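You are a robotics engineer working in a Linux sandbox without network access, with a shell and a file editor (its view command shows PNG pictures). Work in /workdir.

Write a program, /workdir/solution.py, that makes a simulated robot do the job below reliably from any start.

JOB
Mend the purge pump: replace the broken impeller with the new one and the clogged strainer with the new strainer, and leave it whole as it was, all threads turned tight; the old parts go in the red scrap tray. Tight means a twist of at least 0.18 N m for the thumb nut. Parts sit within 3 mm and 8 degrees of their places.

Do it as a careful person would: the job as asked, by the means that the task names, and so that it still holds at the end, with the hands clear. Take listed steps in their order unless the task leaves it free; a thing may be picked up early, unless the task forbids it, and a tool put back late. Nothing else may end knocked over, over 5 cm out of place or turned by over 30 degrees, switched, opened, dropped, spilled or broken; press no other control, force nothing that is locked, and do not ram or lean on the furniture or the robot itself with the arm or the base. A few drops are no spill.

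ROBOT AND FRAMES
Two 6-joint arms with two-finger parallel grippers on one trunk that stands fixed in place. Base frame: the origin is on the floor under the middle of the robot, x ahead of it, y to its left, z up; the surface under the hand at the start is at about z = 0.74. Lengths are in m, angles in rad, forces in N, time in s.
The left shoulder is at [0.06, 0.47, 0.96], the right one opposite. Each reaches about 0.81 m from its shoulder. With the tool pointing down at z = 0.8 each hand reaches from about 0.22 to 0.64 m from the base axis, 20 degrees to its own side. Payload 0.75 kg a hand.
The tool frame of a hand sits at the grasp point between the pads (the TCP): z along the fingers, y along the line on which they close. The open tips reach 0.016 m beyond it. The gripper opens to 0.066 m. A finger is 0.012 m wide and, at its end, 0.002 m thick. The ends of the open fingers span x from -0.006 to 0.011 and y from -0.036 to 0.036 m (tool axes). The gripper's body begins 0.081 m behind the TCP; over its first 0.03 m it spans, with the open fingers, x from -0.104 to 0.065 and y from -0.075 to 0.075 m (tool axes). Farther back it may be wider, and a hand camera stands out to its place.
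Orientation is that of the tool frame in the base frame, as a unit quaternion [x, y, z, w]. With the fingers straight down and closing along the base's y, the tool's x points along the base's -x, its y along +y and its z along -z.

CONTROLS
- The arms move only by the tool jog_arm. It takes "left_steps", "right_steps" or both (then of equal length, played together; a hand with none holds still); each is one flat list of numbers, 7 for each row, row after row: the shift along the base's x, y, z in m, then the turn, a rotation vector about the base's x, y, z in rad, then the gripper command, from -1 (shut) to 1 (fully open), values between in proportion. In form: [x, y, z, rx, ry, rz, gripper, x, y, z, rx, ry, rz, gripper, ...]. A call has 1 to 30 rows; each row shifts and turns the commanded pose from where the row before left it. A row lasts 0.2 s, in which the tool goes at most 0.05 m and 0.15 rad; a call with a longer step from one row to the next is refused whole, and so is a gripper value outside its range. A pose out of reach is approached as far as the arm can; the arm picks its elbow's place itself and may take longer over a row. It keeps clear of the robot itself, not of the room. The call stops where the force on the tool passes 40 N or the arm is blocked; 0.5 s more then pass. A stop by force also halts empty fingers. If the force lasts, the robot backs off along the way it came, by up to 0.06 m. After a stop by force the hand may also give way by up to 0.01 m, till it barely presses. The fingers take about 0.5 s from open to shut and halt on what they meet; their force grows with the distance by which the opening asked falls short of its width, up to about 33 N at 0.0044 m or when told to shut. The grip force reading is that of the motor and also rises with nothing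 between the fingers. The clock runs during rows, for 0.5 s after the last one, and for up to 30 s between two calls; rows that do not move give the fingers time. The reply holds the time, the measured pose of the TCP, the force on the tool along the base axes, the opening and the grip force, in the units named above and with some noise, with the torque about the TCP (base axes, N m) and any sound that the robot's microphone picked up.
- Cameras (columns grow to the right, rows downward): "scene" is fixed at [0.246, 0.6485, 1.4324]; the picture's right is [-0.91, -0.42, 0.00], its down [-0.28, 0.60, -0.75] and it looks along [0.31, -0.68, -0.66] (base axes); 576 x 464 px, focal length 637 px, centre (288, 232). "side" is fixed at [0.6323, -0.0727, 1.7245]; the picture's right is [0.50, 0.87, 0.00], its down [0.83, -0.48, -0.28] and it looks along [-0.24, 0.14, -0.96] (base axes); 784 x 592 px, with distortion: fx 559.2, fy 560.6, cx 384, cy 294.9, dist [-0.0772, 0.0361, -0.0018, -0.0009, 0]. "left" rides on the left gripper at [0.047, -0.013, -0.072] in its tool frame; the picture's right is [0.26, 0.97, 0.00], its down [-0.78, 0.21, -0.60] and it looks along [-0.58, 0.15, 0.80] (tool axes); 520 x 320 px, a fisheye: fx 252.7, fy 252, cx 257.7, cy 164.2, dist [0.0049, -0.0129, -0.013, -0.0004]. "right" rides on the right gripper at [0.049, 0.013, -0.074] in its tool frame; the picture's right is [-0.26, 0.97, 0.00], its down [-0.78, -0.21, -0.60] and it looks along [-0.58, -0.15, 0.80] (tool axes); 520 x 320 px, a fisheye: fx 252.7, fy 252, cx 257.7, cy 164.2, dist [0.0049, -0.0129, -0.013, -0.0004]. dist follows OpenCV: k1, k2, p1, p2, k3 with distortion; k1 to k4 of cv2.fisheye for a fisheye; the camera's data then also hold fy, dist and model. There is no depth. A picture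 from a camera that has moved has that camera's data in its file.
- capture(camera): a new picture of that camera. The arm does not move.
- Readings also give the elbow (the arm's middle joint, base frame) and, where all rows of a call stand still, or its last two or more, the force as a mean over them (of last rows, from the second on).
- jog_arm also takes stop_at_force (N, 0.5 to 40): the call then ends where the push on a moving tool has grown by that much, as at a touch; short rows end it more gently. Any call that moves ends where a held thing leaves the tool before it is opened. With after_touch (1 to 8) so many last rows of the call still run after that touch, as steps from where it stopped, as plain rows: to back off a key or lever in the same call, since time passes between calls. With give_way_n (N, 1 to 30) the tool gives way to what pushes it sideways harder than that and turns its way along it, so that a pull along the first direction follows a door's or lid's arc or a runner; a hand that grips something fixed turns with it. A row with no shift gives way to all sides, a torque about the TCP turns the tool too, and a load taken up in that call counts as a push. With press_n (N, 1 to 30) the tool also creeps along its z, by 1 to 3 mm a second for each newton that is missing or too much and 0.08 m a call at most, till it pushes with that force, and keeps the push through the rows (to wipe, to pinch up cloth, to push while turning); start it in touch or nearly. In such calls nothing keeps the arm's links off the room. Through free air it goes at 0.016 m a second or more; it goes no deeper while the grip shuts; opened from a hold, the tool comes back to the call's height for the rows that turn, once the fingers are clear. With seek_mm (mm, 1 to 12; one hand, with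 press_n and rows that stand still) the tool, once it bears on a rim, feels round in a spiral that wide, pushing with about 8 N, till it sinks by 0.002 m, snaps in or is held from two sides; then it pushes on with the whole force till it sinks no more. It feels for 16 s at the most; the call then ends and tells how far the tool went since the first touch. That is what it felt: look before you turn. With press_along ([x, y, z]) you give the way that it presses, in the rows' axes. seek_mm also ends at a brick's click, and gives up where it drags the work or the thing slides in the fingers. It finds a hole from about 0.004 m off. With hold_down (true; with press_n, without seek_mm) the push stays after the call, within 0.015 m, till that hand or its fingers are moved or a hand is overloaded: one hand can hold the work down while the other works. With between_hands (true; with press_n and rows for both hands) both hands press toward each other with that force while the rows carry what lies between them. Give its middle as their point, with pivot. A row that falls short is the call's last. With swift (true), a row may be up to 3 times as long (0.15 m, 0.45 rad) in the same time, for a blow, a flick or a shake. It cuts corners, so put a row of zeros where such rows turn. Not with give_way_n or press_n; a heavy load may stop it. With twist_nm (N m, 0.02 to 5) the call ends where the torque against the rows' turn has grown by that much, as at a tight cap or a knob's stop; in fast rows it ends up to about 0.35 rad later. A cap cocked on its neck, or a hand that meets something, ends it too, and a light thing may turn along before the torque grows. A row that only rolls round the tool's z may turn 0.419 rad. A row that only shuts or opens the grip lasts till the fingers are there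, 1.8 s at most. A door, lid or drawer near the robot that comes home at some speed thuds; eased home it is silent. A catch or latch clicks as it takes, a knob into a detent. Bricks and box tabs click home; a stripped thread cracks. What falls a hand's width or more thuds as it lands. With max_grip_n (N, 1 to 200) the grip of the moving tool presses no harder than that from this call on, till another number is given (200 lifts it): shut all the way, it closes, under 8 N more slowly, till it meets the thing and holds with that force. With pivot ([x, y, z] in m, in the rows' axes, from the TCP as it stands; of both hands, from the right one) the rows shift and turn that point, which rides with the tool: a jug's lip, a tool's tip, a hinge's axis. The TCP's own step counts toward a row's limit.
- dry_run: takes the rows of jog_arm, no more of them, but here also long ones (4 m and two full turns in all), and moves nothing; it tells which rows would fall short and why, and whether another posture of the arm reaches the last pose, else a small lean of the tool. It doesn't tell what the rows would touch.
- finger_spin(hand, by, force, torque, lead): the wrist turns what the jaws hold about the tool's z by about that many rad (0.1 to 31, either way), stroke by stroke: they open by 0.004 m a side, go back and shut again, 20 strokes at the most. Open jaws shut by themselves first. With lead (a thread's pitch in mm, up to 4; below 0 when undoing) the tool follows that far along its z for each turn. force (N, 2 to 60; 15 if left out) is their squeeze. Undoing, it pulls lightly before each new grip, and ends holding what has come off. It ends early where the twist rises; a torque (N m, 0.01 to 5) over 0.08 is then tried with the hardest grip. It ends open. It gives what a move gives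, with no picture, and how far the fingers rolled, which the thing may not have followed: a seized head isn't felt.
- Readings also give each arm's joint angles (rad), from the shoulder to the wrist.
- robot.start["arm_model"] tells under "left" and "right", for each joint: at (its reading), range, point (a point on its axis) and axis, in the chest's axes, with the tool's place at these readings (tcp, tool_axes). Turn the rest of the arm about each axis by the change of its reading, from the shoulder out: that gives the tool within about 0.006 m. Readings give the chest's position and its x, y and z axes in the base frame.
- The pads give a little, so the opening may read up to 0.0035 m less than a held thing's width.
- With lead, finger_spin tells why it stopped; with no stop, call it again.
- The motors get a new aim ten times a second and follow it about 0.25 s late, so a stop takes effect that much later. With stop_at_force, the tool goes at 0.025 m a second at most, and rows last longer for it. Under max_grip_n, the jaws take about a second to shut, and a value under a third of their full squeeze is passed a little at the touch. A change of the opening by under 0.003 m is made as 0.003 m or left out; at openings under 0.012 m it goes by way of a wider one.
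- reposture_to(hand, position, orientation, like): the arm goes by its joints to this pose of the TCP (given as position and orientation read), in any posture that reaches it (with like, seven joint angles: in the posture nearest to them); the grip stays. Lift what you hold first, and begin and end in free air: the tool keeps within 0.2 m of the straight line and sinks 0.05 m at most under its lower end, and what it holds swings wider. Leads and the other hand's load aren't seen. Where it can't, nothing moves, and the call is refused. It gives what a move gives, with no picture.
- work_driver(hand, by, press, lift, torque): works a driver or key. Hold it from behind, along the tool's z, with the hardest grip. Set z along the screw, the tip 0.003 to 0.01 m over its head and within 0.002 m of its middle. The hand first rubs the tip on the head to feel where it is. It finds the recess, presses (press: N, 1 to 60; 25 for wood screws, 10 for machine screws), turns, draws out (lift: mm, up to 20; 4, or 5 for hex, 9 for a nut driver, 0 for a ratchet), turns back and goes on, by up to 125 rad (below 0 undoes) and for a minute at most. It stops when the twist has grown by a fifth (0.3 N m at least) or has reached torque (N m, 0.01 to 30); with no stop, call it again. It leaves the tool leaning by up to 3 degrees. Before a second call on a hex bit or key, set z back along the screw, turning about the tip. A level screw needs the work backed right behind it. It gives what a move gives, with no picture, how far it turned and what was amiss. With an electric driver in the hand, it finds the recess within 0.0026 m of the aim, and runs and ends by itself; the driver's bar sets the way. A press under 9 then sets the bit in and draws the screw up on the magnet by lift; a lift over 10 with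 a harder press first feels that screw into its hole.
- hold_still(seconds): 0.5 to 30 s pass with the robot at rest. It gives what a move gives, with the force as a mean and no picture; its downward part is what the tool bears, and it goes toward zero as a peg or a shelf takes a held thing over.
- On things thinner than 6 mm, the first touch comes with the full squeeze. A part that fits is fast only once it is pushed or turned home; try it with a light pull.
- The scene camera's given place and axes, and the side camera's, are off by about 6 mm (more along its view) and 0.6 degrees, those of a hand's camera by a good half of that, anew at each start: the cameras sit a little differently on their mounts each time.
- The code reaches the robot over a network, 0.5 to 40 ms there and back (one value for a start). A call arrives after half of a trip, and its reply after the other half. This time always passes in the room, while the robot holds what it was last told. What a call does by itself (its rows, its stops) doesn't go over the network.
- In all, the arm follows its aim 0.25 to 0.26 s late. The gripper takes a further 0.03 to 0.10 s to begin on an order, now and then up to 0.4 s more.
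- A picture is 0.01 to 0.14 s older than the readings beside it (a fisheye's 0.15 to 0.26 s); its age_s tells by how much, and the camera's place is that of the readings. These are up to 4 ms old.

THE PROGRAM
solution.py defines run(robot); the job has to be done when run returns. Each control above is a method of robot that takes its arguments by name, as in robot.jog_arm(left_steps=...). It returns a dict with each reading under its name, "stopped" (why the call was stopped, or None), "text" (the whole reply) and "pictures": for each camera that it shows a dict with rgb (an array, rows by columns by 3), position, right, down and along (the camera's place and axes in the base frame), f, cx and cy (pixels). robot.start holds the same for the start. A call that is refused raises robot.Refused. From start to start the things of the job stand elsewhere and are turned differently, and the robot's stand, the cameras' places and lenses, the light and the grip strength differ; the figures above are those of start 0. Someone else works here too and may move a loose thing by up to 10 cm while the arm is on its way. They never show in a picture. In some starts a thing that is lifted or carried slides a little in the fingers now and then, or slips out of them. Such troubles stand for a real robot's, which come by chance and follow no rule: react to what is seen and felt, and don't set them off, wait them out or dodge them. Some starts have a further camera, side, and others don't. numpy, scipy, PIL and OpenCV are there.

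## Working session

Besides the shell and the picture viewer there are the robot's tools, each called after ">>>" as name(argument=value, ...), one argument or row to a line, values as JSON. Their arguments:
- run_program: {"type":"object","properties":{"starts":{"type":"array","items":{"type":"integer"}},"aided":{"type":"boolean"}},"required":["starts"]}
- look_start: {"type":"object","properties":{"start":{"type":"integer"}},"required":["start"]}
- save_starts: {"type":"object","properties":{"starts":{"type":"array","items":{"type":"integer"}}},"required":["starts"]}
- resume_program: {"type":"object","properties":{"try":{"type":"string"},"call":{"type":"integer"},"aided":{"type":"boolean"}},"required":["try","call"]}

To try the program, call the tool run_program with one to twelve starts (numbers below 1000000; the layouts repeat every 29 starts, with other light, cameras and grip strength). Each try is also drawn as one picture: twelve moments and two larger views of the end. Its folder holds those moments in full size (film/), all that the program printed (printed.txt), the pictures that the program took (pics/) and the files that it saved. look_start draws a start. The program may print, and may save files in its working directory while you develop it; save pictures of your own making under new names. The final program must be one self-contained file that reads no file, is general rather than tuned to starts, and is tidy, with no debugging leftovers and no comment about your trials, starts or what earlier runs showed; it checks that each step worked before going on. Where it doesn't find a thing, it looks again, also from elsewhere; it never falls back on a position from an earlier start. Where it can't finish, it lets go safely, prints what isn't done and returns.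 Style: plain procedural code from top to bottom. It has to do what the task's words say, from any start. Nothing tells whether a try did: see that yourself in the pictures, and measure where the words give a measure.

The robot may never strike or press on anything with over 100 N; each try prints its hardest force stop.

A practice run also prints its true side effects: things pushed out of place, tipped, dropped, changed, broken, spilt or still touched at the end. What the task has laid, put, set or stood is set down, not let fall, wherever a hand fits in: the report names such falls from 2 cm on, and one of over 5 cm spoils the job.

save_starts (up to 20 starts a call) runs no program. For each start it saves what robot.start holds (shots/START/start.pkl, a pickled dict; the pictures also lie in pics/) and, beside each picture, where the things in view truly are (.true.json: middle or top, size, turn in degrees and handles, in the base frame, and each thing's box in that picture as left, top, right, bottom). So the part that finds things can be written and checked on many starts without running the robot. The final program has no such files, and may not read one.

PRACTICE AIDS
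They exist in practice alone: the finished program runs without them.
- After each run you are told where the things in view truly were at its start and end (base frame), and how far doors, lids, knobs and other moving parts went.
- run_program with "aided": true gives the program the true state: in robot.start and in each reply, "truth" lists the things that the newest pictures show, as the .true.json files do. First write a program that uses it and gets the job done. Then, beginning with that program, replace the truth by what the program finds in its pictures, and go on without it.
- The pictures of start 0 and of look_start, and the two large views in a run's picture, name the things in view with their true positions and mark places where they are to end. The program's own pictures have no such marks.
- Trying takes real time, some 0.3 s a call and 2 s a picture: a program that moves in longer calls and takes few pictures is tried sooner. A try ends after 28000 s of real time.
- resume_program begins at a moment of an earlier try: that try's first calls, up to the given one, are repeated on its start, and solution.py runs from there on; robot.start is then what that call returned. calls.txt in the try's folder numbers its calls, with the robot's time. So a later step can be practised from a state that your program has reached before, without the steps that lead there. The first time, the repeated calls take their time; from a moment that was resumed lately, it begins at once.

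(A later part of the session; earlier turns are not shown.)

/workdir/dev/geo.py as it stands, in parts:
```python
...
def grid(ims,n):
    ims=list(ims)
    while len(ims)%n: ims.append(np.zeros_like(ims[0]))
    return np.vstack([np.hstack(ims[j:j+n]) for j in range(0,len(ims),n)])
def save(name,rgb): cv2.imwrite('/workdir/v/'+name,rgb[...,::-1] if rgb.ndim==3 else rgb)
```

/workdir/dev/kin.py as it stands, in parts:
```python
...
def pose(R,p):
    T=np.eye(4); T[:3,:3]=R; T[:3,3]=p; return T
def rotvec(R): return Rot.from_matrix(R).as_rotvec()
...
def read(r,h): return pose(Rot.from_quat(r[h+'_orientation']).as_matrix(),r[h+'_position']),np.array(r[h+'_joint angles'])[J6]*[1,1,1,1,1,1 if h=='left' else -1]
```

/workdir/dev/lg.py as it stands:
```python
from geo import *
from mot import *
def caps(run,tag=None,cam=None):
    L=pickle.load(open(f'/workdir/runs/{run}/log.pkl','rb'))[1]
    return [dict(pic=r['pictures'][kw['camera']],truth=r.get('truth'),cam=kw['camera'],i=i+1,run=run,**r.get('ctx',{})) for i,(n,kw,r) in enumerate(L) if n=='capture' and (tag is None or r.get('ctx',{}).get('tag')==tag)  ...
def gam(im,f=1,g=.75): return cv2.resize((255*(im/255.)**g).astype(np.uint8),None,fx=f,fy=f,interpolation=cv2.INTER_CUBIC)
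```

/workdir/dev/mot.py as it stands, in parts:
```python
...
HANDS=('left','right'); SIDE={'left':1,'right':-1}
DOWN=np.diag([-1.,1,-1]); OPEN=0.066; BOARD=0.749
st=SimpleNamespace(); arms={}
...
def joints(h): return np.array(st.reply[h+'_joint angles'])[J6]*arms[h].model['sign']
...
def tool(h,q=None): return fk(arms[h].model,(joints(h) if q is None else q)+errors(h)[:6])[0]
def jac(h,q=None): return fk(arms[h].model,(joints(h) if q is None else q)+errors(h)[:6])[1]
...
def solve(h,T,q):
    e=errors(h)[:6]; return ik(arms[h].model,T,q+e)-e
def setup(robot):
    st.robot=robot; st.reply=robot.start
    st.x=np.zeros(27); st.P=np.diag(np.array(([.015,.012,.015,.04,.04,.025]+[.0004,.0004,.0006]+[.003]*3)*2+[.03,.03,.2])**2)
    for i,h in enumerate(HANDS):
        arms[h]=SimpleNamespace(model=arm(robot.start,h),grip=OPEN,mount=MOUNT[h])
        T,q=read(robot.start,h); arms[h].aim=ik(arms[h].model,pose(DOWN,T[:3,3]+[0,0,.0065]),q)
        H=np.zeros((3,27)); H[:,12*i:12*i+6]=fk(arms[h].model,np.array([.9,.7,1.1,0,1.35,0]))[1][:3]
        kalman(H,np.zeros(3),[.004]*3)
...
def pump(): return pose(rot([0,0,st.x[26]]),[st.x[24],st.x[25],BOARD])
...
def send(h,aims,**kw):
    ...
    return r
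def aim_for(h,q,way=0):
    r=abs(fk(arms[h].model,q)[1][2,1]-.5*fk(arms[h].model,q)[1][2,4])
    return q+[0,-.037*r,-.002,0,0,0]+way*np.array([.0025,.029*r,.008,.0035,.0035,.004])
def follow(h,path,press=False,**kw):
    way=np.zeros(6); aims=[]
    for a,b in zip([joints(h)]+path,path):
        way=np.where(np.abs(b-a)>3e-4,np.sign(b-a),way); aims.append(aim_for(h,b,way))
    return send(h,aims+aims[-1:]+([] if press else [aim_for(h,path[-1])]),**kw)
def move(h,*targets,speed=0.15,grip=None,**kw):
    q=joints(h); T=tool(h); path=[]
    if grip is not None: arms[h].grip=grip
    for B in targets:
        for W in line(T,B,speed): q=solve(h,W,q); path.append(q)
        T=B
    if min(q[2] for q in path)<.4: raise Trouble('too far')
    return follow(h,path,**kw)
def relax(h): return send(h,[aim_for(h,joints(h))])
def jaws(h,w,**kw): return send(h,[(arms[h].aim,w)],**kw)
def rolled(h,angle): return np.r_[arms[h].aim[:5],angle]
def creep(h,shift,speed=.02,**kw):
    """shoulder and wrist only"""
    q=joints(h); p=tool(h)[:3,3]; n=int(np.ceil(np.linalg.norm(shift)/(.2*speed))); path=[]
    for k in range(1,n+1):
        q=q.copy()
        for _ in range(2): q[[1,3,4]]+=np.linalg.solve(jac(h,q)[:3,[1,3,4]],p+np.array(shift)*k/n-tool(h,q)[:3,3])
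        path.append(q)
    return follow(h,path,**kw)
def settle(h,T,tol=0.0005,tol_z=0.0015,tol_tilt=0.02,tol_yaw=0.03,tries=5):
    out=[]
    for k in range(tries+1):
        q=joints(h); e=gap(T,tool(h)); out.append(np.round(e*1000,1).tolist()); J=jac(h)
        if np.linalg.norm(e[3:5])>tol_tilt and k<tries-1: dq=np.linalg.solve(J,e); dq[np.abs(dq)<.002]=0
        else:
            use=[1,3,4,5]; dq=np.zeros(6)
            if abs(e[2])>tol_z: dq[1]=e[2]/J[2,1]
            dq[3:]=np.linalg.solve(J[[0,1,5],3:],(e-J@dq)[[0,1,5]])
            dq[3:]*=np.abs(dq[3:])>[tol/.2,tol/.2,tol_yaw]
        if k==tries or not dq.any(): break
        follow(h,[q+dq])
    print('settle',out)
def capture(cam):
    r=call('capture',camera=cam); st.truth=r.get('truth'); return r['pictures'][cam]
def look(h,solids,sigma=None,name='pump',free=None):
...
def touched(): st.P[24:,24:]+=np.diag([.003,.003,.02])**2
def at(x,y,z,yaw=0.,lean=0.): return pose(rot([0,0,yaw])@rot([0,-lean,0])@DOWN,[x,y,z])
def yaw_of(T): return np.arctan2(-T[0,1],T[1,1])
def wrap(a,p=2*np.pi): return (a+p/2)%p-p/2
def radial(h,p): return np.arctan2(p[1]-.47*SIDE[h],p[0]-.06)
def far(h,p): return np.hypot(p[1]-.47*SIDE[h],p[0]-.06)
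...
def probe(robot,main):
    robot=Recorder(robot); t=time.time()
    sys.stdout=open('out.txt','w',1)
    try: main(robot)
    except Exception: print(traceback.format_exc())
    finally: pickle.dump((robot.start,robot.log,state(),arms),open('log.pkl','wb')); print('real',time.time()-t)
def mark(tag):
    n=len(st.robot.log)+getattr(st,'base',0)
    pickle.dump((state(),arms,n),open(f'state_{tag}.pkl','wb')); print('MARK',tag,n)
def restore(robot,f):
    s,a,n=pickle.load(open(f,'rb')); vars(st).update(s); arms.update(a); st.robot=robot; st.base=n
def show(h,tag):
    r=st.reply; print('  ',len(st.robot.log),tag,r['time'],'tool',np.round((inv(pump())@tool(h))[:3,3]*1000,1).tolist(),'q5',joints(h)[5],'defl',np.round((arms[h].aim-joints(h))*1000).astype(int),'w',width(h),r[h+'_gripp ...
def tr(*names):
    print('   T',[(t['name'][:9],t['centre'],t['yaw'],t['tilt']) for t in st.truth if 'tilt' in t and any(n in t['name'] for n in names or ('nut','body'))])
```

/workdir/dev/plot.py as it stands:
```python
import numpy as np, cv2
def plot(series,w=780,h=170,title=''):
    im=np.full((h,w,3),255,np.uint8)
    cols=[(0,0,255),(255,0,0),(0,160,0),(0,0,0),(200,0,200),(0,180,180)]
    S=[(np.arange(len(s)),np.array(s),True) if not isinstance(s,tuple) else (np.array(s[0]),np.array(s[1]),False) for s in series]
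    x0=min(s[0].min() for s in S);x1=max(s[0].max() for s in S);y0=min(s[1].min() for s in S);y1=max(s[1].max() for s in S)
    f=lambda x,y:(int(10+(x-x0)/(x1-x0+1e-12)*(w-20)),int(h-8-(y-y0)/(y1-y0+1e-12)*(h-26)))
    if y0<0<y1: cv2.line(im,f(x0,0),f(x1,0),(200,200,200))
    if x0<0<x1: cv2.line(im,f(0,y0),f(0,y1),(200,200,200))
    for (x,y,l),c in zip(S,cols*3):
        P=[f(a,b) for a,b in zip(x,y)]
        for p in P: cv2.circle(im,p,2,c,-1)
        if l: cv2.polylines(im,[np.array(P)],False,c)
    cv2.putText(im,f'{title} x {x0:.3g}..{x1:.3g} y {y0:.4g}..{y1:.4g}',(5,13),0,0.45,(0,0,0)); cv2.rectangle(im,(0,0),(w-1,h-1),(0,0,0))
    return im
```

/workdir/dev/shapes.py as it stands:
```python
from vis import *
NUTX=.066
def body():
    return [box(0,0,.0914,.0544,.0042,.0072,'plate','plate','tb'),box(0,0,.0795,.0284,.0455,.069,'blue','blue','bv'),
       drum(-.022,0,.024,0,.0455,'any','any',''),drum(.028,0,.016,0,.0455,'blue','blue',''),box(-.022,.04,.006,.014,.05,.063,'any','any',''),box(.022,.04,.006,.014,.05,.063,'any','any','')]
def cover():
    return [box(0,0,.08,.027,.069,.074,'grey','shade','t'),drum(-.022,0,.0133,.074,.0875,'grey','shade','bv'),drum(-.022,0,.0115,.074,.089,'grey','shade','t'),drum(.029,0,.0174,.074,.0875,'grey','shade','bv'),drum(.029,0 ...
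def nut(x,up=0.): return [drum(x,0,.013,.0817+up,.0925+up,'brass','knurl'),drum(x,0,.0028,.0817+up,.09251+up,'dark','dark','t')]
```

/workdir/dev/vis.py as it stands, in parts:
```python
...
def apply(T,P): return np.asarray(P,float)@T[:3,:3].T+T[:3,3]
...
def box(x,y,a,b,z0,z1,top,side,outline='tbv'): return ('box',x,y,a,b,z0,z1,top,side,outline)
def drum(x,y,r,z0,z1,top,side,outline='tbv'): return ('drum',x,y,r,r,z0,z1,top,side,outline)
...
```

>>> run_program(
  starts=[1,5,6,7,8,11],
  aided=true,
)

```text
start 1: the program ran to its end; ended at 212 s after 172 calls; force stops 0; side effects: none; picture: runs/010_start1/film.png
truly, at the start (base frame, m): purge pump body middle [0.417, 0.065, 0.793], turned -51.0 degrees; new impeller middle [0.467, 0.254, 0.762], turned -109.0 degrees; new strainer middle [0.413, 0.226, 0.763], turned -175.0 degrees; pump cover middle [0.417, 0.065, 0.826], turned -51.0 degrees; thumb nut middle [0.375, 0.116, 0.832], turned -51.0 degrees; thumb nut middle [0.458, 0.013, 0.832], turned -51.0 degrees; red scrap tray top [0.5, -0.155, 0.753], turned -90.0 degrees; purge pump parts board middle [0.43, 0.08, 0.744], turned -90.0 degrees; red scrap tray middle [0.5, -0.155, 0.761], turned -90.0 degrees; folded teal t-shirt middle [0.373, -0.358, 0.771], turned -89.0 degrees; folded teal t-shirt middle [0.367, -0.353, 0.75], turned -91.0 degrees
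truly, at the end (base frame, m): purge pump body middle [0.417, 0.065, 0.793], turned -51.0 degrees; new impeller middle [0.467, 0.254, 0.762], turned -109.0 degrees; new strainer middle [0.413, 0.226, 0.763], turned -175.0 degrees; pump cover middle [0.417, 0.065, 0.826], turned -51.0 degrees; thumb nut middle [0.375, 0.116, 0.832], turned -51.0 degrees; thumb nut middle [0.458, 0.013, 0.832], turned -51.0 degrees; red scrap tray top [0.5, -0.155, 0.753], turned -90.0 degrees; folded teal t-shirt middle [0.373, -0.358, 0.771], turned -89.0 degrees; folded teal t-shirt middle [0.367, -0.353, 0.75], turned -91.0 degrees; red long-sleeved top middle [0.5, 0.498, 0.768], its own corners (two of the hem, then the upper outer ends) [[0.513, 0.414, 0.744], [0.469, 0.423, 0.741], [0.427, 0.502, 0.755], [0.498, 0.558, 0.755]], the middle of its top edge [0.419, 0.519, 0.753], 15% lying open; yellow t-shirt middle [0.593, -0.345, 0.769], its own corners (two of the hem, then the upper outer ends) [[0.642, -0.365, 0.742], [0.576, -0.36, 0.741], [0.508, -0.365, 0.741], [0.659, -0.307, 0.741]], the middle of its top edge [0.539, -0.33, 0.762], 20% lying open; red scrap tray middle [0.5, -0.155, 0.761], turned -90.0 degrees; purge pump parts board middle [0.43, 0.08, 0.744], turned -90.0 degrees

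start 5: the program ran to its end; ended at 209 s after 172 calls; force stops 0; side effects: none; picture: runs/010_start5/film.png
truly, at the start (base frame, m): purge pump body middle [0.398, 0.094, 0.793], turned -96.0 degrees; new impeller middle [0.541, 0.189, 0.762], turned 143.0 degrees; new strainer middle [0.38, 0.256, 0.763], turned -84.0 degrees; pump cover middle [0.398, 0.094, 0.826], turned -96.0 degrees; thumb nut middle [0.405, 0.16, 0.832], turned -96.0 degrees; thumb nut middle [0.391, 0.028, 0.832], turned -96.0 degrees; red scrap tray top [0.5, -0.155, 0.753], turned -90.0 degrees; purge pump parts board middle [0.43, 0.08, 0.744], turned -90.0 degrees; red scrap tray middle [0.5, -0.155, 0.761], turned -90.0 degrees; folded teal t-shirt middle [0.373, -0.358, 0.771], turned -89.0 degrees; folded teal t-shirt middle [0.367, -0.352, 0.75], turned -91.0 degrees
truly, at the end (base frame, m): purge pump body middle [0.398, 0.094, 0.793], turned -96.0 degrees; new impeller middle [0.541, 0.189, 0.762], turned 143.0 degrees; new strainer middle [0.38, 0.256, 0.763], turned -84.0 degrees; pump cover middle [0.398, 0.094, 0.826], turned -96.0 degrees; thumb nut middle [0.405, 0.16, 0.832], turned -96.0 degrees; thumb nut middle [0.391, 0.028, 0.832], turned -96.0 degrees; red scrap tray top [0.5, -0.155, 0.753], turned -90.0 degrees; folded teal t-shirt middle [0.373, -0.358, 0.771], turned -89.0 degrees; folded teal t-shirt middle [0.367, -0.352, 0.75], turned -91.0 degrees; red long-sleeved top middle [0.5, 0.498, 0.768], its own corners (two of the hem, then the upper outer ends) [[0.513, 0.414, 0.744], [0.469, 0.423, 0.741], [0.427, 0.502, 0.755], [0.498, 0.558, 0.755]], the middle of its top edge [0.419, 0.519, 0.753], 15% lying open; yellow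 t-shirt middle [0.594, -0.345, 0.769], its own corners (two of the hem, then the upper outer ends) [[0.642, -0.365, 0.742], [0.576, -0.359, 0.741], [0.508, -0.365, 0.741], [0.659, -0.307, 0.741]], the middle of its top edge [0.539, -0.33, 0.762], 20% lying open; red scrap tray middle [0.5, -0.155, 0.761], turned -90.0 degrees

start 6: the program ran to its end; ended at 215 s after 172 calls; force stops 0; side effects: none; picture: runs/010_start6/film.png
truly, at the start (base frame, m): purge pump body middle [0.447, -0.056, 0.793], turned -99.0 degrees; new impeller middle [0.492, 0.152, 0.762], turned -133.0 degrees; new strainer middle [0.33, 0.142, 0.763], turned 34.0 degrees; pump cover middle [0.447, -0.056, 0.826], turned -99.0 degrees; thumb nut middle [0.457, 0.009, 0.832], turned -99.0 degrees; thumb nut middle [0.437, -0.121, 0.832], turned -99.0 degrees; red scrap tray top [0.5, -0.305, 0.753], turned -90.0 degrees; red scrap tray middle [0.5, -0.305, 0.761], turned -90.0 degrees; purge pump parts board middle [0.43, -0.07, 0.744], turned -90.0 degrees; red long-sleeved top middle [0.5, 0.348, 0.768], its own corners (two of the hem, then the upper outer ends) [[0.513, 0.264, 0.744], [0.469, 0.273, 0.741], [0.427, 0.352, 0.755], [0.498, 0.408, 0.755]], the middle of its top edge [0.419, 0.369, 0.753], 15% lying open; folded teal t-shirt middle [0.373, -0.508, 0.771], turned -89.0 degrees; folded teal t-shirt middle [0.366, -0.503, 0.75], turned -91.0 degrees; yellow t-shirt middle [0.593, -0.495, 0.769], its own corners (two of the hem, then the upper outer ends) [[0.642, -0.515, 0.742], [0.576, -0.51, 0.741], [0.508, -0.515, 0.741], [0.659, -0.457, 0.741]], the middle of its top edge [0.539, -0.48, 0.762], 20% lying open
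truly, at the end (base frame, m): purge pump body middle [0.447, -0.056, 0.793], turned -99.0 degrees; new impeller middle [0.492, 0.152, 0.762], turned -133.0 degrees; new strainer middle [0.33, 0.142, 0.763], turned 34.0 degrees; pump cover middle [0.447, -0.056, 0.826], turned -99.0 degrees; thumb nut middle [0.457, 0.009, 0.832], turned -99.0 degrees; thumb nut middle [0.437, -0.121, 0.832], turned -99.0 degrees; red scrap tray top [0.5, -0.305, 0.753], turned -90.0 degrees; folded teal t-shirt middle [0.373, -0.508, 0.771], turned -89.0 degrees; folded teal t-shirt middle [0.366, -0.503, 0.75], turned -91.0 degrees; red long-sleeved top middle [0.5, 0.348, 0.768], its own corners (two of the hem, then the upper outer ends) [[0.513, 0.264, 0.744], [0.469, 0.273, 0.741], [0.427, 0.352, 0.755], [0.498, 0.408, 0.755]], the middle of its top edge [0.419, 0.369, 0.753], 15% lying open; red scrap tray middle [0.5, -0.305, 0.761], turned -90.0 degrees; yellow t-shirt middle [0.593, -0.495, 0.769], its own corners (two of the hem, then the upper outer ends) [[0.642, -0.515, 0.742], [0.576, -0.51, 0.741], [0.508, -0.515, 0.741], [0.659, -0.457, 0.741]], the middle of its top edge [0.539, -0.48, 0.762], 20% lying open

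start 7: the program ran to its end; ended at 214 s after 172 calls; force stops 0; side effects: none; picture: runs/010_start7/film.png
truly, at the start (base frame, m): purge pump body middle [0.438, 0.047, 0.793], turned -94.0 degrees; new impeller middle [0.568, 0.121, 0.762], turned -21.0 degrees; new strainer middle [0.412, 0.285, 0.763], turned -132.0 degrees; pump cover middle [0.438, 0.047, 0.826], turned -94.0 degrees; thumb nut middle [0.443, 0.113, 0.832], turned -94.0 degrees; thumb nut middle [0.433, -0.019, 0.832], turned -94.0 degrees; red scrap tray top [0.5, -0.155, 0.753], turned -90.0 degrees; red scrap tray middle [0.5, -0.155, 0.761], turned -90.0 degrees; folded teal t-shirt middle [0.373, -0.358, 0.771], turned -89.0 degrees; purge pump parts board middle [0.43, 0.08, 0.744], turned -90.0 degrees; folded teal t-shirt middle [0.367, -0.353, 0.75], turned -91.0 degrees; red long-sleeved top middle [0.5, 0.498, 0.768], its own corners (two of the hem, then the upper outer ends) [[0.513, 0.414, 0.744], [0.469, 0.423, 0.741], [0.427, 0.502, 0.755], [0.498, 0.558, 0.755]], the middle of its top edge [0.419, 0.519, 0.753], 15% lying open; yellow t-shirt middle [0.593, -0.345, 0.769], its own corners (two of the hem, then the upper outer ends) [[0.642, -0.365, 0.742], [0.576, -0.36, 0.741], [0.508, -0.365, 0.741], [0.659, -0.307, 0.741]], the middle of its top edge [0.539, -0.33, 0.762], 20% lying open
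truly, at the end (base frame, m): purge pump body middle [0.438, 0.047, 0.793], turned -94.0 degrees; new impeller middle [0.568, 0.121, 0.762], turned -21.0 degrees; new strainer middle [0.412, 0.285, 0.763], turned -132.0 degrees; pump cover middle [0.438, 0.047, 0.826], turned -94.0 degrees; thumb nut middle [0.443, 0.113, 0.832], turned -94.0 degrees; thumb nut middle [0.433, -0.019, 0.832], turned -94.0 degrees; red scrap tray top [0.5, -0.155, 0.753], turned -90.0 degrees; folded teal t-shirt middle [0.373, -0.358, 0.771], turned -89.0 degrees; folded teal t-shirt middle [0.367, -0.353, 0.75], turned -91.0 degrees; red long-sleeved top middle [0.5, 0.498, 0.768], its own corners (two of the hem, then the upper outer ends) [[0.513, 0.414, 0.744], [0.469, 0.423, 0.741], [0.427, 0.502, 0.755], [0.498, 0.558, 0.755]], the middle of its top edge [0.419, 0.519, 0.753], 15% lying open; yellow t-shirt middle [0.593, -0.345, 0.769], its own corners (two of the hem, then the upper outer ends) [[0.642, -0.365, 0.742], [0.576, -0.36, 0.741], [0.508, -0.365, 0.741], [0.659, -0.307, 0.741]], the middle of its top edge [0.539, -0.33, 0.762], 20% lying open; red scrap tray middle [0.5, -0.155, 0.761], turned -90.0 degrees

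start 8: the program ran to its end; ended at 213 s after 172 calls; force stops 0; side effects: none; picture: runs/010_start8/film.png
truly, at the start (base frame, m): purge pump body middle [0.458, -0.02, 0.793], turned -95.0 degrees; new impeller middle [0.622, 0.1, 0.762], turned -14.0 degrees; new strainer middle [0.429, 0.226, 0.763], turned 77.0 degrees; pump cover middle [0.458, -0.02, 0.826], turned -95.0 degrees; thumb nut middle [0.463, 0.046, 0.832], turned -95.0 degrees; thumb nut middle [0.452, -0.086, 0.832], turned -95.0 degrees; red scrap tray top [0.55, -0.205, 0.753], turned -90.0 degrees; purge pump parts board middle [0.48, 0.03, 0.744], turned -90.0 degrees; red scrap tray middle [0.55, -0.205, 0.761], turned -90.0 degrees; folded teal t-shirt middle [0.423, -0.408, 0.771], turned -89.0 degrees; folded teal t-shirt middle [0.417, -0.403, 0.75], turned -91.0 degrees
truly, at the end (base frame, m): purge pump body middle [0.458, -0.02, 0.793], turned -95.0 degrees; new impeller middle [0.622, 0.1, 0.762], turned -14.0 degrees; new strainer middle [0.429, 0.226, 0.763], turned 77.0 degrees; pump cover middle [0.458, -0.02, 0.826], turned -95.0 degrees; thumb nut middle [0.463, 0.046, 0.832], turned -95.0 degrees; thumb nut middle [0.452, -0.086, 0.832], turned -95.0 degrees; red scrap tray top [0.55, -0.205, 0.753], turned -90.0 degrees; folded teal t-shirt middle [0.423, -0.408, 0.771], turned -89.0 degrees; folded teal t-shirt middle [0.417, -0.403, 0.75], turned -91.0 degrees; red long-sleeved top middle [0.55, 0.448, 0.768], its own corners (two of the hem, then the upper outer ends) [[0.563, 0.364, 0.744], [0.519, 0.373, 0.741], [0.477, 0.452, 0.755], [0.548, 0.508, 0.755]], the middle of its top edge [0.469, 0.469, 0.753], 15% lying open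; red scrap tray middle [0.55, -0.205, 0.761], turned -90.0 degrees; yellow t-shirt middle [0.643, -0.395, 0.769], its own corners (two of the hem, then the upper outer ends) [[0.692, -0.415, 0.742], [0.626, -0.41, 0.741], [0.558, -0.415, 0.741], [0.709, -0.357, 0.741]], the middle of its top edge [0.589, -0.38, 0.762], 20% lying open

start 11: the program ran to its end; ended at 207 s after 172 calls; force stops 0; side effects: none; picture: runs/010_start11/film.png
truly, at the start (base frame, m): purge pump body middle [0.407, 0.0, 0.793], turned -71.0 degrees; new impeller middle [0.562, 0.057, 0.762], turned 26.0 degrees; new strainer middle [0.394, 0.179, 0.763], turned -108.0 degrees; pump cover middle [0.407, 0.0, 0.826], turned -71.0 degrees; thumb nut middle [0.386, 0.062, 0.832], turned -71.0 degrees; thumb nut middle [0.428, -0.063, 0.832], turned -71.0 degrees; red scrap tray top [0.499, -0.256, 0.753], turned -90.0 degrees; red scrap tray middle [0.499, -0.256, 0.761], turned -90.0 degrees; purge pump parts board middle [0.431, -0.02, 0.744], turned -90.0 degrees; red long-sleeved top middle [0.5, 0.398, 0.768], its own corners (two of the hem, then the upper outer ends) [[0.513, 0.314, 0.744], [0.469, 0.323, 0.741], [0.427, 0.402, 0.755], [0.498, 0.458, 0.755]], the middle of its top edge [0.419, 0.419, 0.753], 15% lying open; folded teal t-shirt middle [0.373, -0.458, 0.771], turned -89.0 degrees; folded teal t-shirt middle [0.367, -0.452, 0.75], turned -91.0 degrees; yellow t-shirt middle [0.594, -0.445, 0.769], its own corners (two of the hem, then the upper outer ends) [[0.642, -0.465, 0.742], [0.576, -0.459, 0.741], [0.508, -0.465, 0.741], [0.659, -0.407, 0.741]], the middle of its top edge [0.539, -0.43, 0.762], 20% lying open
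truly, at the end (base frame, m): purge pump body middle [0.407, 0.0, 0.793], turned -71.0 degrees; new impeller middle [0.562, 0.057, 0.762], turned 26.0 degrees; new strainer middle [0.394, 0.179, 0.763], turned -108.0 degrees; pump cover middle [0.407, 0.0, 0.826], turned -71.0 degrees; thumb nut middle [0.386, 0.062, 0.832], turned -71.0 degrees; thumb nut middle [0.428, -0.063, 0.832], turned -71.0 degrees; red scrap tray top [0.499, -0.256, 0.753], turned -90.0 degrees; folded teal t-shirt middle [0.373, -0.458, 0.771], turned -89.0 degrees; folded teal t-shirt middle [0.367, -0.452, 0.75], turned -91.0 degrees; red long-sleeved top middle [0.5, 0.398, 0.768], its own corners (two of the hem, then the upper outer ends) [[0.513, 0.314, 0.744], [0.469, 0.323, 0.741], [0.427, 0.402, 0.755], [0.498, 0.458, 0.755]], the middle of its top edge [0.419, 0.419, 0.753], 15% lying open; red scrap tray middle [0.499, -0.256, 0.761], turned -90.0 degrees; yellow t-shirt middle [0.594, -0.445, 0.769], its own corners (two of the hem, then the upper outer ends) [[0.642, -0.465, 0.742], [0.576, -0.459, 0.741], [0.508, -0.465, 0.741], [0.659, -0.407, 0.741]], the middle of its top edge [0.539, -0.43, 0.762], 20% lying open
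```

```bash
cd /workdir/dev; cat > idn3.py <<'E'
from lg import *
from plot import plot
np.set_printoptions(precision=1,suppress=True,linewidth=200)
D=[]
for f in sorted(glob.glob('../runs/010_*/log.pkl')):
    s,L,S,A=pickle.load(open(f,'rb'))
    for h in HANDS:
        R=[r for r in S['rec'] if r[0]==h and r[1]=='push']; m=A[h].model
        D.append(dict(h=h,m=m,aim=np.array([r[2] for r in R]),q=np.array([r[3] for r in R]),t=np.array([r[4] for r in R]),q0=np.array([r[5] for r in R]),mv=np.array([r[3]-r[4] for r in S['rec'] if r[0]==h and r[1]=='move'])))
def feats(d,j):
    X=[]
    for q,t,q0 in zip(d['q'],d['t'],d['q0']):
        T,J=fk(d['m'],q); s=np.sign(t-q0)[j]
        lev=lambda v:np.cross(J[3:,j],T[:3,:3]@v)[2]
        w=J[2,j]+lev([0,0,-.2])
        X.append([1,s]+{0:[],1:[w,s*w],2:[w,lev([0,0,1])],3:[lev([0,0,1]),lev([1,0,0]),lev([0,1,0])],4:[lev([0,0,1]),lev([1,0,0]),lev([0,1,0]),s*abs(lev([0,0,1]))],5:[]}[j])
    return np.array(X)
if __name__=='__main__':
  for j in range(6):
    C=[];sd=[];fr=[]
    for d in D:
        X=feats(d,j); y=(d['aim']-d['q'])[:,j]; ok=(d['q']-d['q0'])[:,j]*np.sign(d['t']-d['q0'])[:,j]>.0015
        c=np.linalg.lstsq(X[ok],y[ok],rcond=None)[0]; C.append(c); sd.append(np.std(y[ok]-X[ok]@c)); fr.append(ok.mean())
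    print(j,'mean',np.mean(C,0)*1000,'sd',np.std(C,0)*1000,'res',np.array(sd)*1000,'moved',np.mean(fr).round(2))
    if j in (1,2,3,4): print((np.array(C)*1000).T)
  print('move err',np.vstack([d['mv'] for d in D]).mean(0)*1000,np.vstack([d['mv'] for d in D]).std(0)*1000)
E
python idn3.py; tail -1 ../runs/010_start1/out.txt
```

```text
0 mean [1.  2.1] sd [1.  0.4] res [2.1 2.4 2.1 2.1 2.4 2.4 2.7 2.9 1.7 3.1 2.4 3.2] moved 0.99
1 mean [  4.6   2.7  48.3 -23.6] sd [ 5.6  2.1 10.3  4.7] res [3.1 3.5 3.6 2.9 3.7 3.3 4.2 2.6 2.6 2.8 3.5 3.4] moved 0.95
[[  0.6  11.8   9.3  -4.1   2.9  10.3  10.5   4.4  -3.1   7.    8.4  -3.1]
 [  4.1  -0.2   0.7   1.3   2.5   3.7   7.7   0.8   5.    1.2   2.6   2.8]
 [ 42.1  54.8  63.6  35.3  40.3  56.1  61.4  52.7  35.9  45.   58.2  34.1]
 [-21.6 -30.4 -26.2 -25.8 -22.3 -20.5 -11.9 -28.5 -20.9 -28.2 -22.1 -25. ]]
2 mean [-10.6   5.6 -20.9   2.2] sd [14.3  0.8 56.7  7.3] res [3.8 4.8 5.1 4.2 6.1 5.8 5.9 5.3 3.6 4.3 5.6 4.7] moved 0.9
[[   1.7  -11.1  -21.8   -9.7   12.8  -34.8   -0.2  -29.4  -15.4    7.3  -24.3   -2.2]
 [   6.3    5.5    5.8    6.2    3.7    4.8    6.1    5.7    5.6    4.9    6.3    6.8]
 [  31.   -13.3  -65.1  -24.6   77.4 -107.2    1.2  -89.8  -29.5   58.   -89.9    0.9]
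 [   5.2    0.2   -5.5   -1.1   14.7   -4.7   11.3   -4.8   -0.1    4.9   13.3   -6.9]]
3 mean [ 0.9  2.   6.1  1.5 -0.6] sd [0.7 0.6 8.2 2.  5.5] res [2.8 2.8 2.4 2.5 2.9 2.6 3.  2.5 2.9 2.4 2.1 2.4] moved 0.97
[[ 0.9  0.6  0.4  0.5  0.5 -0.   0.5  2.2  0.7  2.1  1.5  1.2]
 [ 1.9  2.3  2.2  3.5  2.4  2.   2.   2.2  1.3  1.3  2.2  1.4]
 [16.1 -3.6 -5.2 14.1  0.1  0.6  4.6  9.8 -3.9 12.   8.1 20.1]
 [-1.   1.4 -1.1  0.7  2.7  0.3  2.1  2.5 -0.1  4.6  5.4  0.4]
 [ 5.3 -4.7  5.4 -1.7  3.4 -5.8  4.  -6.   4.8 -9.6  4.9 -7.3]]
4 mean [-2.3  2.8  4.6  1.8  0.5 -1.4] sd [2.9 1.  3.7 2.3 6.  4.1] res [2.9 3.5 3.5 3.8 3.6 4.3 4.1 4.1 3.4 3.  3.2 4. ] moved 0.91
[[ 1.5 -4.9 -2.5 -1.5  1.9 -4.9 -7.8 -2.8  2.1 -2.5 -2.5 -3.6]
 [ 4.3  3.3  2.   3.2  3.1  2.3  3.5  2.2  2.3  2.8  0.3  3.7]
 [ 6.8  5.3 -0.3  9.3 -0.5  2.9  1.7  5.5  6.2  0.3 12.   6.4]
 [-2.   4.1 -1.   0.7  1.2 -0.   5.2  2.4  0.1  5.1  3.9  1.8]
 [ 6.3 -4.   5.1 -1.9  3.1 -5.7  6.6 -3.9  4.8 -8.1 10.5 -6.5]
 [-5.7 -0.8  2.6 -5.9 -1.1  2.2 -4.8 -1.1  1.4 -2.9  7.2 -7.8]]
5 mean [-0.   1.2] sd [5.6 0.7] res [3.4 3.7 4.2 4.1 4.  3.8 4.5 4.  4.  5.8 3.  6.1] moved 0.86
move err [-0.6 -1.6  4.7  2.6  2.4 -0.1] [3.2 5.3 7.  4.5 6.3 8.7]
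real 262.90824794769287
```

```bash
cd /workdir/dev; cat > /tmp/a.py <<'E'
import sys; sys.path.insert(0,'/workdir/dev')
from idn3 import *
R=[];TS=[];MV=[];RQ=[]
for d in D:
    r=np.zeros((56,6))
    for j in range(6):
        X=feats(d,j); y=(d['aim']-d['q'])[:,j]; r[:,j]=y-X@np.linalg.lstsq(X,y,rcond=None)[0]
    R.append(r); TS.append([fk(d['m'],q)[1]@e for q,e in zip(d['q'],r)]); RQ.append(d['t']-d['q0']); MV.append(d['q']-d['q0'])
R=np.array(R).reshape(-1,4,6)*1000; TS=np.array(TS).reshape(-1,4,6)*1000
print('between',R.mean(1).std(0),'within',np.sqrt(R.var(1,ddof=1).mean(0)))
print('task between',TS.mean(1).std(0),'within',np.sqrt(TS.var(1,ddof=1).mean(0)))
W=(R-R.mean(1,keepdims=True)).reshape(-1,6); print(np.corrcoef(W.T))
RQ=np.vstack(RQ)*1000; MV=np.vstack(MV)*1000
ims=[plot([(RQ[:,j],MV[:,j])],400,250,f'j{j} moved vs asked') for j in range(6)]
ims+=[plot([R.reshape(12,56,6)[k,:,j] for k in (0,3)],400,250,f'j{j} res') for j in range(6)]
save('a.png',grid(ims,3))
E
python /tmp/a.py
```

```text
between [1.9 2.7 4.  1.4 2.1 3.6] within [1.9 2.5 3.8 2.8 3.5 3.3]
task between [0.9 0.9 0.7 1.5 1.6 2. ] within [0.8 0.8 0.9 2.5 2.9 2.3]
[[ 1.   0.   0.  -0.5 -0.  -0.1]
 [ 0.   1.  -0.7  0.1  0.5 -0. ]
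 [ 0.  -0.7  1.  -0.1 -0.7  0.1]
 [-0.5  0.1 -0.1  1.   0.1  0.1]
 [-0.   0.5 -0.7  0.1  1.  -0.1]
 [-0.1 -0.   0.1  0.1 -0.1  1. ]]
```

View /workdir/v/a.png

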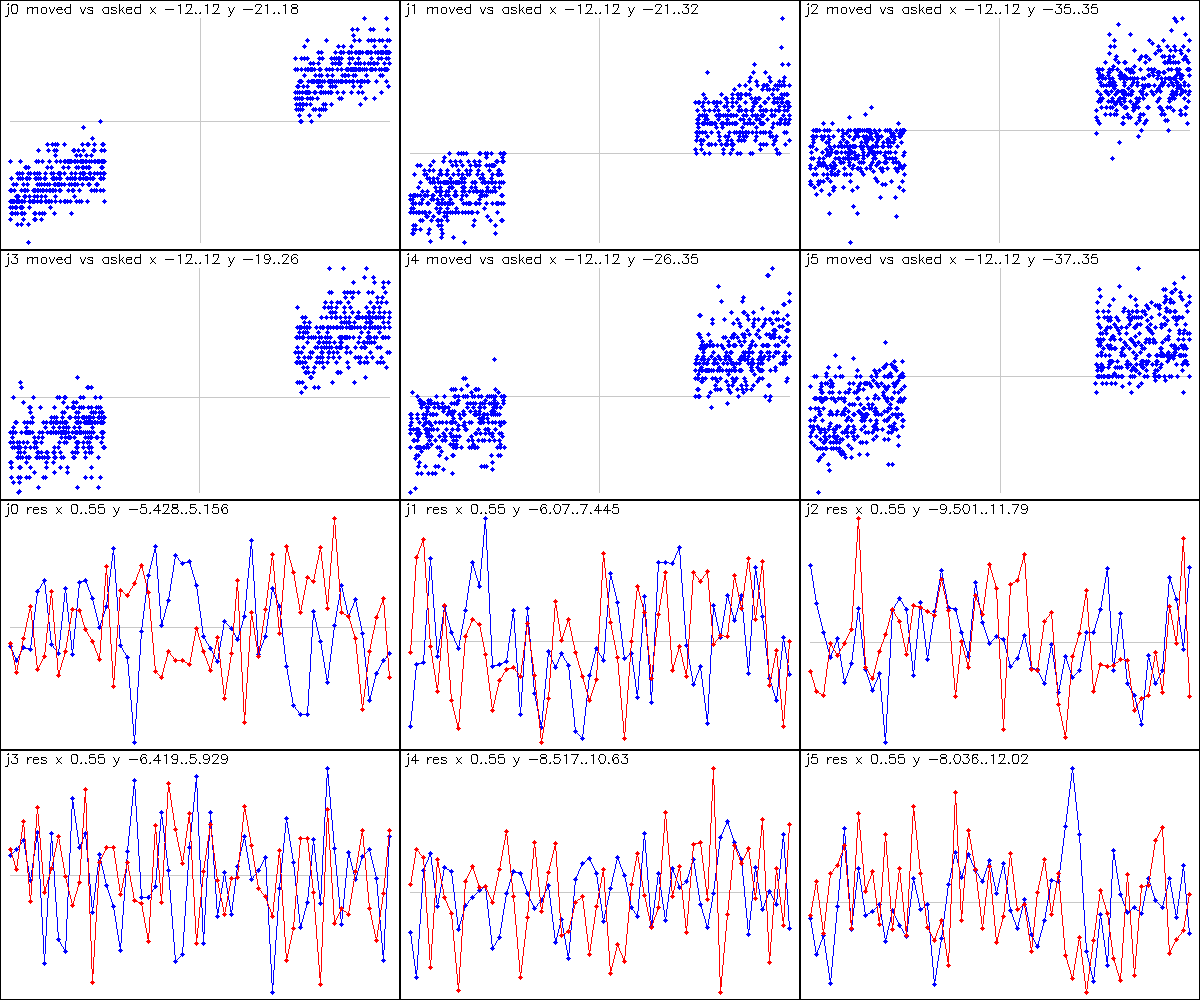

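```bash
cd /workdir/dev; cat > /tmp/a.py <<'E'
import sys; sys.path.insert(0,'/workdir/dev')
from idn3 import *
names='px py pz rx ry rz  sag1 sag2 sag4 play0 play1 play1r play2 play3 play4 play5'.split()
XX=[];YY=[]
for d in D:
    S=SIDE[d['h']]; X=[];Y=[]
    for q,t,q0,aim in zip(d['q'],d['t'],d['q0'],d['aim']):
        T,J=fk(d['m'],q); s=np.sign(t-q0); Ji=inv(J); x=np.zeros((6,16))
        x[:,:3]=-Ji[:,:3]*[1,S,1]; x[:,3:6]=-(Ji[:,3:]@T[:3,:3])*[S,1,S]
        lev=np.cross(J[3:].T,T[:3,2])[:,2]; w=J[2]-.2*lev
        x[1,6]=w[1]; x[2,7]=w[2]; x[3:5,8]=lev[3:5]
        x[0,9]=s[0]; x[1,10]=s[1]; x[1,11]=-s[1]*w[1]
        for j in range(2,6): x[j,10+j]=s[j]
        ok=(q-q0)*s>.001; X.append(x[ok]); Y.append((aim-q)[ok])
    XX.append(np.vstack(X)); YY.append(np.hstack(Y))
c=np.linalg.lstsq(np.vstack(XX),np.hstack(YY),rcond=None)[0]; print(dict(zip(names,np.round(c*1000,1).tolist())))
F=sorted(glob.glob('../runs/010_*/log.pkl'))
for i,(X,Y,d) in enumerate(zip(XX,YY,D)):
    r=Y-X@c; e=np.linalg.lstsq(X[:,:6],r,rcond=None)[0]; s=pickle.load(open(F[i//2],'rb'))[0]; T=read(s,d['h'])[0]; S=SIDE[d['h']]
    print(d['h'][0],(e+c[:6])*1000,r.std().round(4),(r-X[:,:6]@e).std().round(4),'start rot',rotvec(DOWN.T@T[:3,:3])*1000*[S,1,S],T[:3,3]*1000,(fk(d['m'],d['m']['at'])[0][:3,3]-T[:3,3])*1000*[1,S,1])
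E
python /tmp/a.py
```

```text
{'px': -0.0, 'py': -0.1, 'pz': 0.9, 'rx': 3.3, 'ry': -1.4, 'rz': 3.2, 'sag1': 41.4, 'sag2': 20.4, 'sag4': 5.2, 'play0': 2.1, 'play1': 2.4, 'play1r': 24.3, 'play2': 5.6, 'play3': 2.1, 'play4': 2.4, 'play5': 1.4}
l [ 0.   0.7 -0.   3.   0.6  2.3] 0.0033 0.0029 start rot [-10.  12.   4.] [ 314.2  161.1 1091.5] [ 0.1  0.  -0.1]
r [-0.6  0.3  1.9  3.5 -2.   3.8] 0.0038 0.0032 start rot [-14.   6.   4.] [ 280.3  -68.6 1048.9] [-0.1  0.1  0.1]
l [0.4 0.3 0.5 4.3 0.5 2.4] 0.0036 0.003 start rot [-8. 14.  4.] [ 371.7  189.  1015.7] [-0.1  0.1  0.1]
r [ 0.3 -0.6  0.3  0.7 -0.6  3.3] 0.0043 0.0034 start rot [-10.  12.   4.] [ 365.6 -201.1 1026.3] [ 0.1 -0.2 -0.1]
l [-0.7  0.5  0.1  2.  -2.2  1.9] 0.0052 0.0039 start rot [-10.  10.   4.] [ 305.2  179.9 1115.1] [-0.1 -0.1  0.1]
r [-0.3  0.4  2.   3.7 -0.7  5.9] 0.0042 0.0035 start rot [-16.   8.   6.] [ 286.3  -33.1 1054.6] [ 0.1  0.2 -0.1]
l [ 0.1 -0.8  2.   3.  -2.9  5.2] 0.0045 0.0039 start rot [-14.  10.   6.] [340.9  89.  986. ] [-0.1  0.1 -0.2]
r [ 0.6  0.2  0.3  2.7 -0.8  1.8] 0.0038 0.0036 start rot [-8. 14.  2.] [ 402.6 -215.3 1013.6] [ 0.1 -0.  -0.2]
l [-0.3 -0.1 -0.7  3.  -0.2  2.6] 0.0035 0.0028 start rot [-6. 12.  4.] [ 372.1  258.3 1067.3] [-0.3  0.3  0. ]
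r [-0.5  0.1  1.3  5.7 -4.2  1.9] 0.0041 0.0027 start rot [-10.   6.   2.] [ 333.9 -112.8 1034.1] [-0.1 -0.1  0. ]
l [-0.  -0.8  2.   3.3 -3.6  5.1] 0.0039 0.0034 start rot [-14.   8.   6.] [334.1 112.2 986.8] [-0.2  0.1  0. ]
r [ 0.4 -1.   0.8  4.8 -1.1  4.2] 0.004 0.0034 start rot [-10.  10.   4.] [ 330.9 -120.2  987. ] [ 0.  -0.2  0. ]
```

```bash
cd /workdir; python - <<'E'
s=open('dev/mot.py').read()
s=s.replace("pose(DOWN,T[:3,3]+[0,0,.0065])","pose(DOWN@rot([.0033*SIDE[h],-.0014,.0032*SIDE[h]]),T[:3,3]+[0,0,.0074])")
a=s.index('def aim_for'); b=s.index('def follow')
s=s[:a]+'''def aim_for(h,q,way=0):
    T,J=fk(arms[h].model,q); lever=np.cross(J[3:].T,T[:3,2])[:,2]; out=J[2]-.2*lever
    return q+out*[0,.0414,.0204,0,0,0]+lever*[0,0,0,.005,.005,0]+way*np.array([.0021,.0024-.0243*out[1],.0056,.0021,.0024,.0014])
'''+s[b:]
a=s.index('def settle'); b=s.index('def capture')
s=s[:a]+'''def settle(h,T,tol=0.0008,tol_z=0.0015,tol_tilt=0.025,tol_yaw=0.03,tries=5,point=(0,0,.016)):
    out=[]; extra=np.zeros(6); O=pose(np.eye(3),point)
    for k in range(tries+1):
        q=joints(h); e=gap(T@O,tool(h)@O); out.append(np.round(e*1000,1).tolist()); J=jac(h); J[:3]+=np.cross(J[3:].T,tool(h)[:3,:3]@point).T
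        if np.linalg.norm(e[3:5])>tol_tilt and k<tries-1: dq=np.linalg.solve(J,e); dq[np.abs(dq)<.002]=0
        else:
            if np.hypot(*e[:2])<tol and abs(e[2])<tol_z and abs(e[5])<tol_yaw: break
            use,rows=([1,3,4,5],[0,1,2,5]) if abs(e[2])>tol_z else ([3,4,5],[0,1,5])
            dq=np.zeros(6); dq[use]=np.linalg.solve(J[np.ix_(rows,use)],e[rows]); dq[np.abs(dq)<.0015]=0
        if k==tries: break
        follow(h,[q+dq+extra*(dq!=0)*(np.sign(dq+extra)==np.sign(dq))]); extra+=.35*(q+dq-joints(h))*(dq!=0)
    print('settle',len(out),out[0],out[-1])
'''+s[b:]
s=s.replace("def yaw_of(T)","""PINCH=np.array([.0035,0,.016])
def pinch(p,yaw,lean): return at(*p,yaw,lean)@pose(np.eye(3),-PINCH)
def lean_for(h,p,r=.545): return float(np.arcsin(np.clip((far(h,p)-r)/.216,0,.7)))
def up(T,z): return pose(T[:3,:3],T[:3,3]+[0,0,z])
def yaw_of(T)""")
open('dev/mot.py','w').write(s)
open('dev/shapes.py','a').write('''
def bare():
    return [box(0,0,.0914,.0544,.0042,.0072,'plate','plate','tb'),box(0,0,.0795,.0286,.046,.066,'deck','flank')]+body()[2:]+[drum(-.022,0,.0223,.06,.06601,'well','well','t')]+[drum(k*NUTX,0,.0026,.066,.088,'steel','steel','t') for k in(-1,1)]
def old_strainer(): return [drum(.029,0,.012,.066,.082,'brass','knurl','t')]
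def old_impeller(): return [drum(-.022,0,.0068,.066,.080,'brass','knurl','t'),drum(-.022,0,.0024,.066,.08001,'dark','dark','t')]
''')
E
cat > solution.py <<'E'
import sys; sys.path.insert(0,'/workdir/dev')
from mot import *
from shapes import *
from probe_009 import spot
def run(robot): probe(robot,main)
def park(h): move(h,up(tool(h),max(.001,.9-tool(h)[2,3]))); send(h,[rolled(h,0)]); move(h,at(.28,.42*SIDE[h],1.0))
def truth(n):
    return [t for t in st.truth if t['name']==n and 'centre' in t][0]
def main(robot):
    restore(robot,'/workdir/runs/009_start0/state_seen.pkl')
    for h in HANDS:
        a=arms[h]; T=fk(a.model,a.aim)[0]; a.aim=ik(a.model,pose(T[:3,:3]@rot([.0033*SIDE[h],-.0014,.0032*SIDE[h]]),T[:3,3]+[0,0,.0009]),a.aim)
    h='left'; x,y=.53,.25; yaw=np.radians(-80)
    move(h,at(x,y,.86,yaw),at(x,y,.79,yaw)); st.tag='cover held'; capture(h)
    creep(h,[0,0,.749+.025-.004-tool(h)[2,3]],press=True); show(h,'down'); relax(h); jaws(h,.04); st.tag='cover down'
    move(h,at(x,y,.80,yaw),speed=.05); capture(h); tr('cover'); move(h,at(x,y,.86,yaw),grip=OPEN); capture(h); park(h)
    h='right'; inside={'i':old_impeller(),'s':old_strainer()}; tray=[t for t in st.first if t['name']=='red scrap tray' and 'centre' in t][0]
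    scene=lambda:bare()+sum(inside.values(),[])
    for key,x,z,w,k in(('i',-.022,.072,.026,1),('s',.029,.073,.035,-1)):
        st.tag='open'; p=apply(pump(),[x,0,z]); lean=lean_for(h,p); yaw=radial(h,p); print('lean',lean,far(h,p))
        G=lambda W:pinch(apply(W,[x,0,z]),yaw,lean)
        move(h,up(G(pump()),.07),up(G(pump()),.022),grip=w); touched(); W=look(h,scene()); settle(h,up(G(W),.02),tol=.0012,tol_z=.004)
        creep(h,G(W)[:3,3]-tool(h)[:3,3]); W=look(h,scene()); settle(h,G(W),tol=.001)
        jaws(h,0); show(h,'grip'); st.tag='old '+key
        for j in range(6): creep(h,[0,0,.005],press=True); show(h,'pull'); capture(h); tr('broken' if key=='i' else 'clogged','body')
        del inside[key]; move(h,up(tool(h),.03),speed=.06); capture(h)
        a=np.radians(tray['yaw']); p=np.array([tray['centre'][0]+k*.025*np.cos(a),tray['centre'][1]+k*.025*np.sin(a),.753+z-.054]); T=pinch(p,radial(h,p),max(lean,lean_for(h,p,.57)))
        move(h,up(T,.12),up(T,.05)); capture(h); move(h,up(T,.01),speed=.06); creep(h,[0,0,T[2,3]-.003-tool(h)[2,3]],press=True); show(h,'tray'); relax(h); jaws(h,w); move(h,up(T,.04),speed=.06); st.tag='tray'; move(h,up(T,.12)); capture(h); tr('broken','clogged')
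    st.tag='empty'; move(h,pump()@at(.06,-.03,.17,np.pi/2),grip=OPEN)
    for x,y,z,yaw,lean in((.03,-.03,.15,1.57,0),(.03,.0,.115,1.57,0),(.03,.02,.115,1.57,.1),(0,0,.12,1.9,.2),(-.022,.02,.115,1.7,.2),(-.022,0,.105,2.3,.35),(-.022,0,.09,2.3,.6),(.029,0,.1,2.6,.35),(.066,0,.115,2.3,0),(.05,-.05,.11,1.57,.5),(-.022,-.01,.1,1.9,.6)):
        try: move(h,pump()@at(x,y,z,yaw,lean))
        except Trouble as e: print(e); continue
        capture(h)
    park(h); capture('scene'); capture('side'); mark('empty')
    for h,n in(('right','new strainer'),('left','new impeller')):
        capture('side'); c=np.array(truth(n)['centre']); c[2]=.749; yaw=radial(h,c); st.tag=n
        for z,dy,lean in((.12,0,0),(.06,0,0),(.04,.5,0),(.04,-.5,-.3),(.04,0,.3),(.035,0,.6),(.02,0,.7)):
            try: move(h,pinch(c+[0,0,z],yaw+dy,lean),grip=OPEN); capture(h)
            except Trouble as e: print(e)
        park(h)
    mark('parts')
E
```

```text
(no output)
```

>>> resume_program(
  try="009_start0",
  call=253,
  aided=true,
)

```text
start 0: the program ran to its end; ended at 514 s after 137 calls; force stops 0; side effects: none; picture: runs/011_start0/film.png
truly, at the start (base frame, m): purge pump body middle [0.377, 0.006, 0.793], turned -70.0 degrees; new impeller middle [0.442, 0.201, 0.762], turned -112.0 degrees; new strainer middle [0.416, -0.16, 0.763], turned -87.0 degrees; pump cover middle [0.377, 0.006, 0.826], turned -70.0 degrees; thumb nut middle [0.355, 0.068, 0.832], turned -70.0 degrees; thumb nut middle [0.399, -0.056, 0.832], turned -70.0 degrees; red scrap tray top [0.557, -0.109, 0.753], turned 28.0 degrees; purge pump parts board middle [0.43, -0.02, 0.744], turned -90.0 degrees; red scrap tray middle [0.557, -0.109, 0.761], turned 28.0 degrees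; folded teal t-shirt middle [0.373, -0.458, 0.771], turned -89.0 degrees; folded teal t-shirt middle [0.367, -0.452, 0.75], turned -91.0 degrees; red long-sleeved top middle [0.5, 0.398, 0.768], its own corners (two of the hem, then the upper outer ends) [[0.513, 0.314, 0.744], [0.469, 0.323, 0.741], [0.427, 0.402, 0.755], [0.498, 0.458, 0.755]], the middle of its top edge [0.419, 0.419, 0.753], 15% lying open
truly, at the end (base frame, m): purge pump body middle [0.362, 0.007, 0.793], turned -71.0 degrees; new impeller middle [0.441, 0.199, 0.762], turned -111.0 degrees; new strainer middle [0.415, -0.159, 0.763], turned -87.0 degrees; pump cover middle [0.512, 0.239, 0.766], turned -175.0 degrees; thumb nut middle [0.287, 0.265, 0.758], turned 108.0 degrees; thumb nut middle [0.316, -0.307, 0.758], turned -20.0 degrees; broken impeller middle [0.581, -0.099, 0.766], turned -93.0 degrees; clogged strainer middle [0.539, -0.121, 0.767], turned -88.0 degrees; red scrap tray top [0.559, -0.106, 0.753], turned 28.0 degrees; folded teal t-shirt middle [0.373, -0.458, 0.771], turned -89.0 degrees; folded teal t-shirt middle [0.367, -0.452, 0.75], turned -91.0 degrees; red long-sleeved top middle [0.5, 0.398, 0.768], its own corners (two of the hem, then the upper outer ends) [[0.513, 0.314, 0.744], [0.469, 0.323, 0.741], [0.427, 0.402, 0.755], [0.498, 0.458, 0.755]], the middle of its top edge [0.419, 0.419, 0.753], 15% lying open; yellow t-shirt middle [0.594, -0.445, 0.769], its own corners (two of the hem, then the upper outer ends) [[0.642, -0.465, 0.742], [0.576, -0.459, 0.741], [0.508, -0.465, 0.741], [0.659, -0.407, 0.741]], the middle of its top edge [0.539, -0.43, 0.762], 20% lying open
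```

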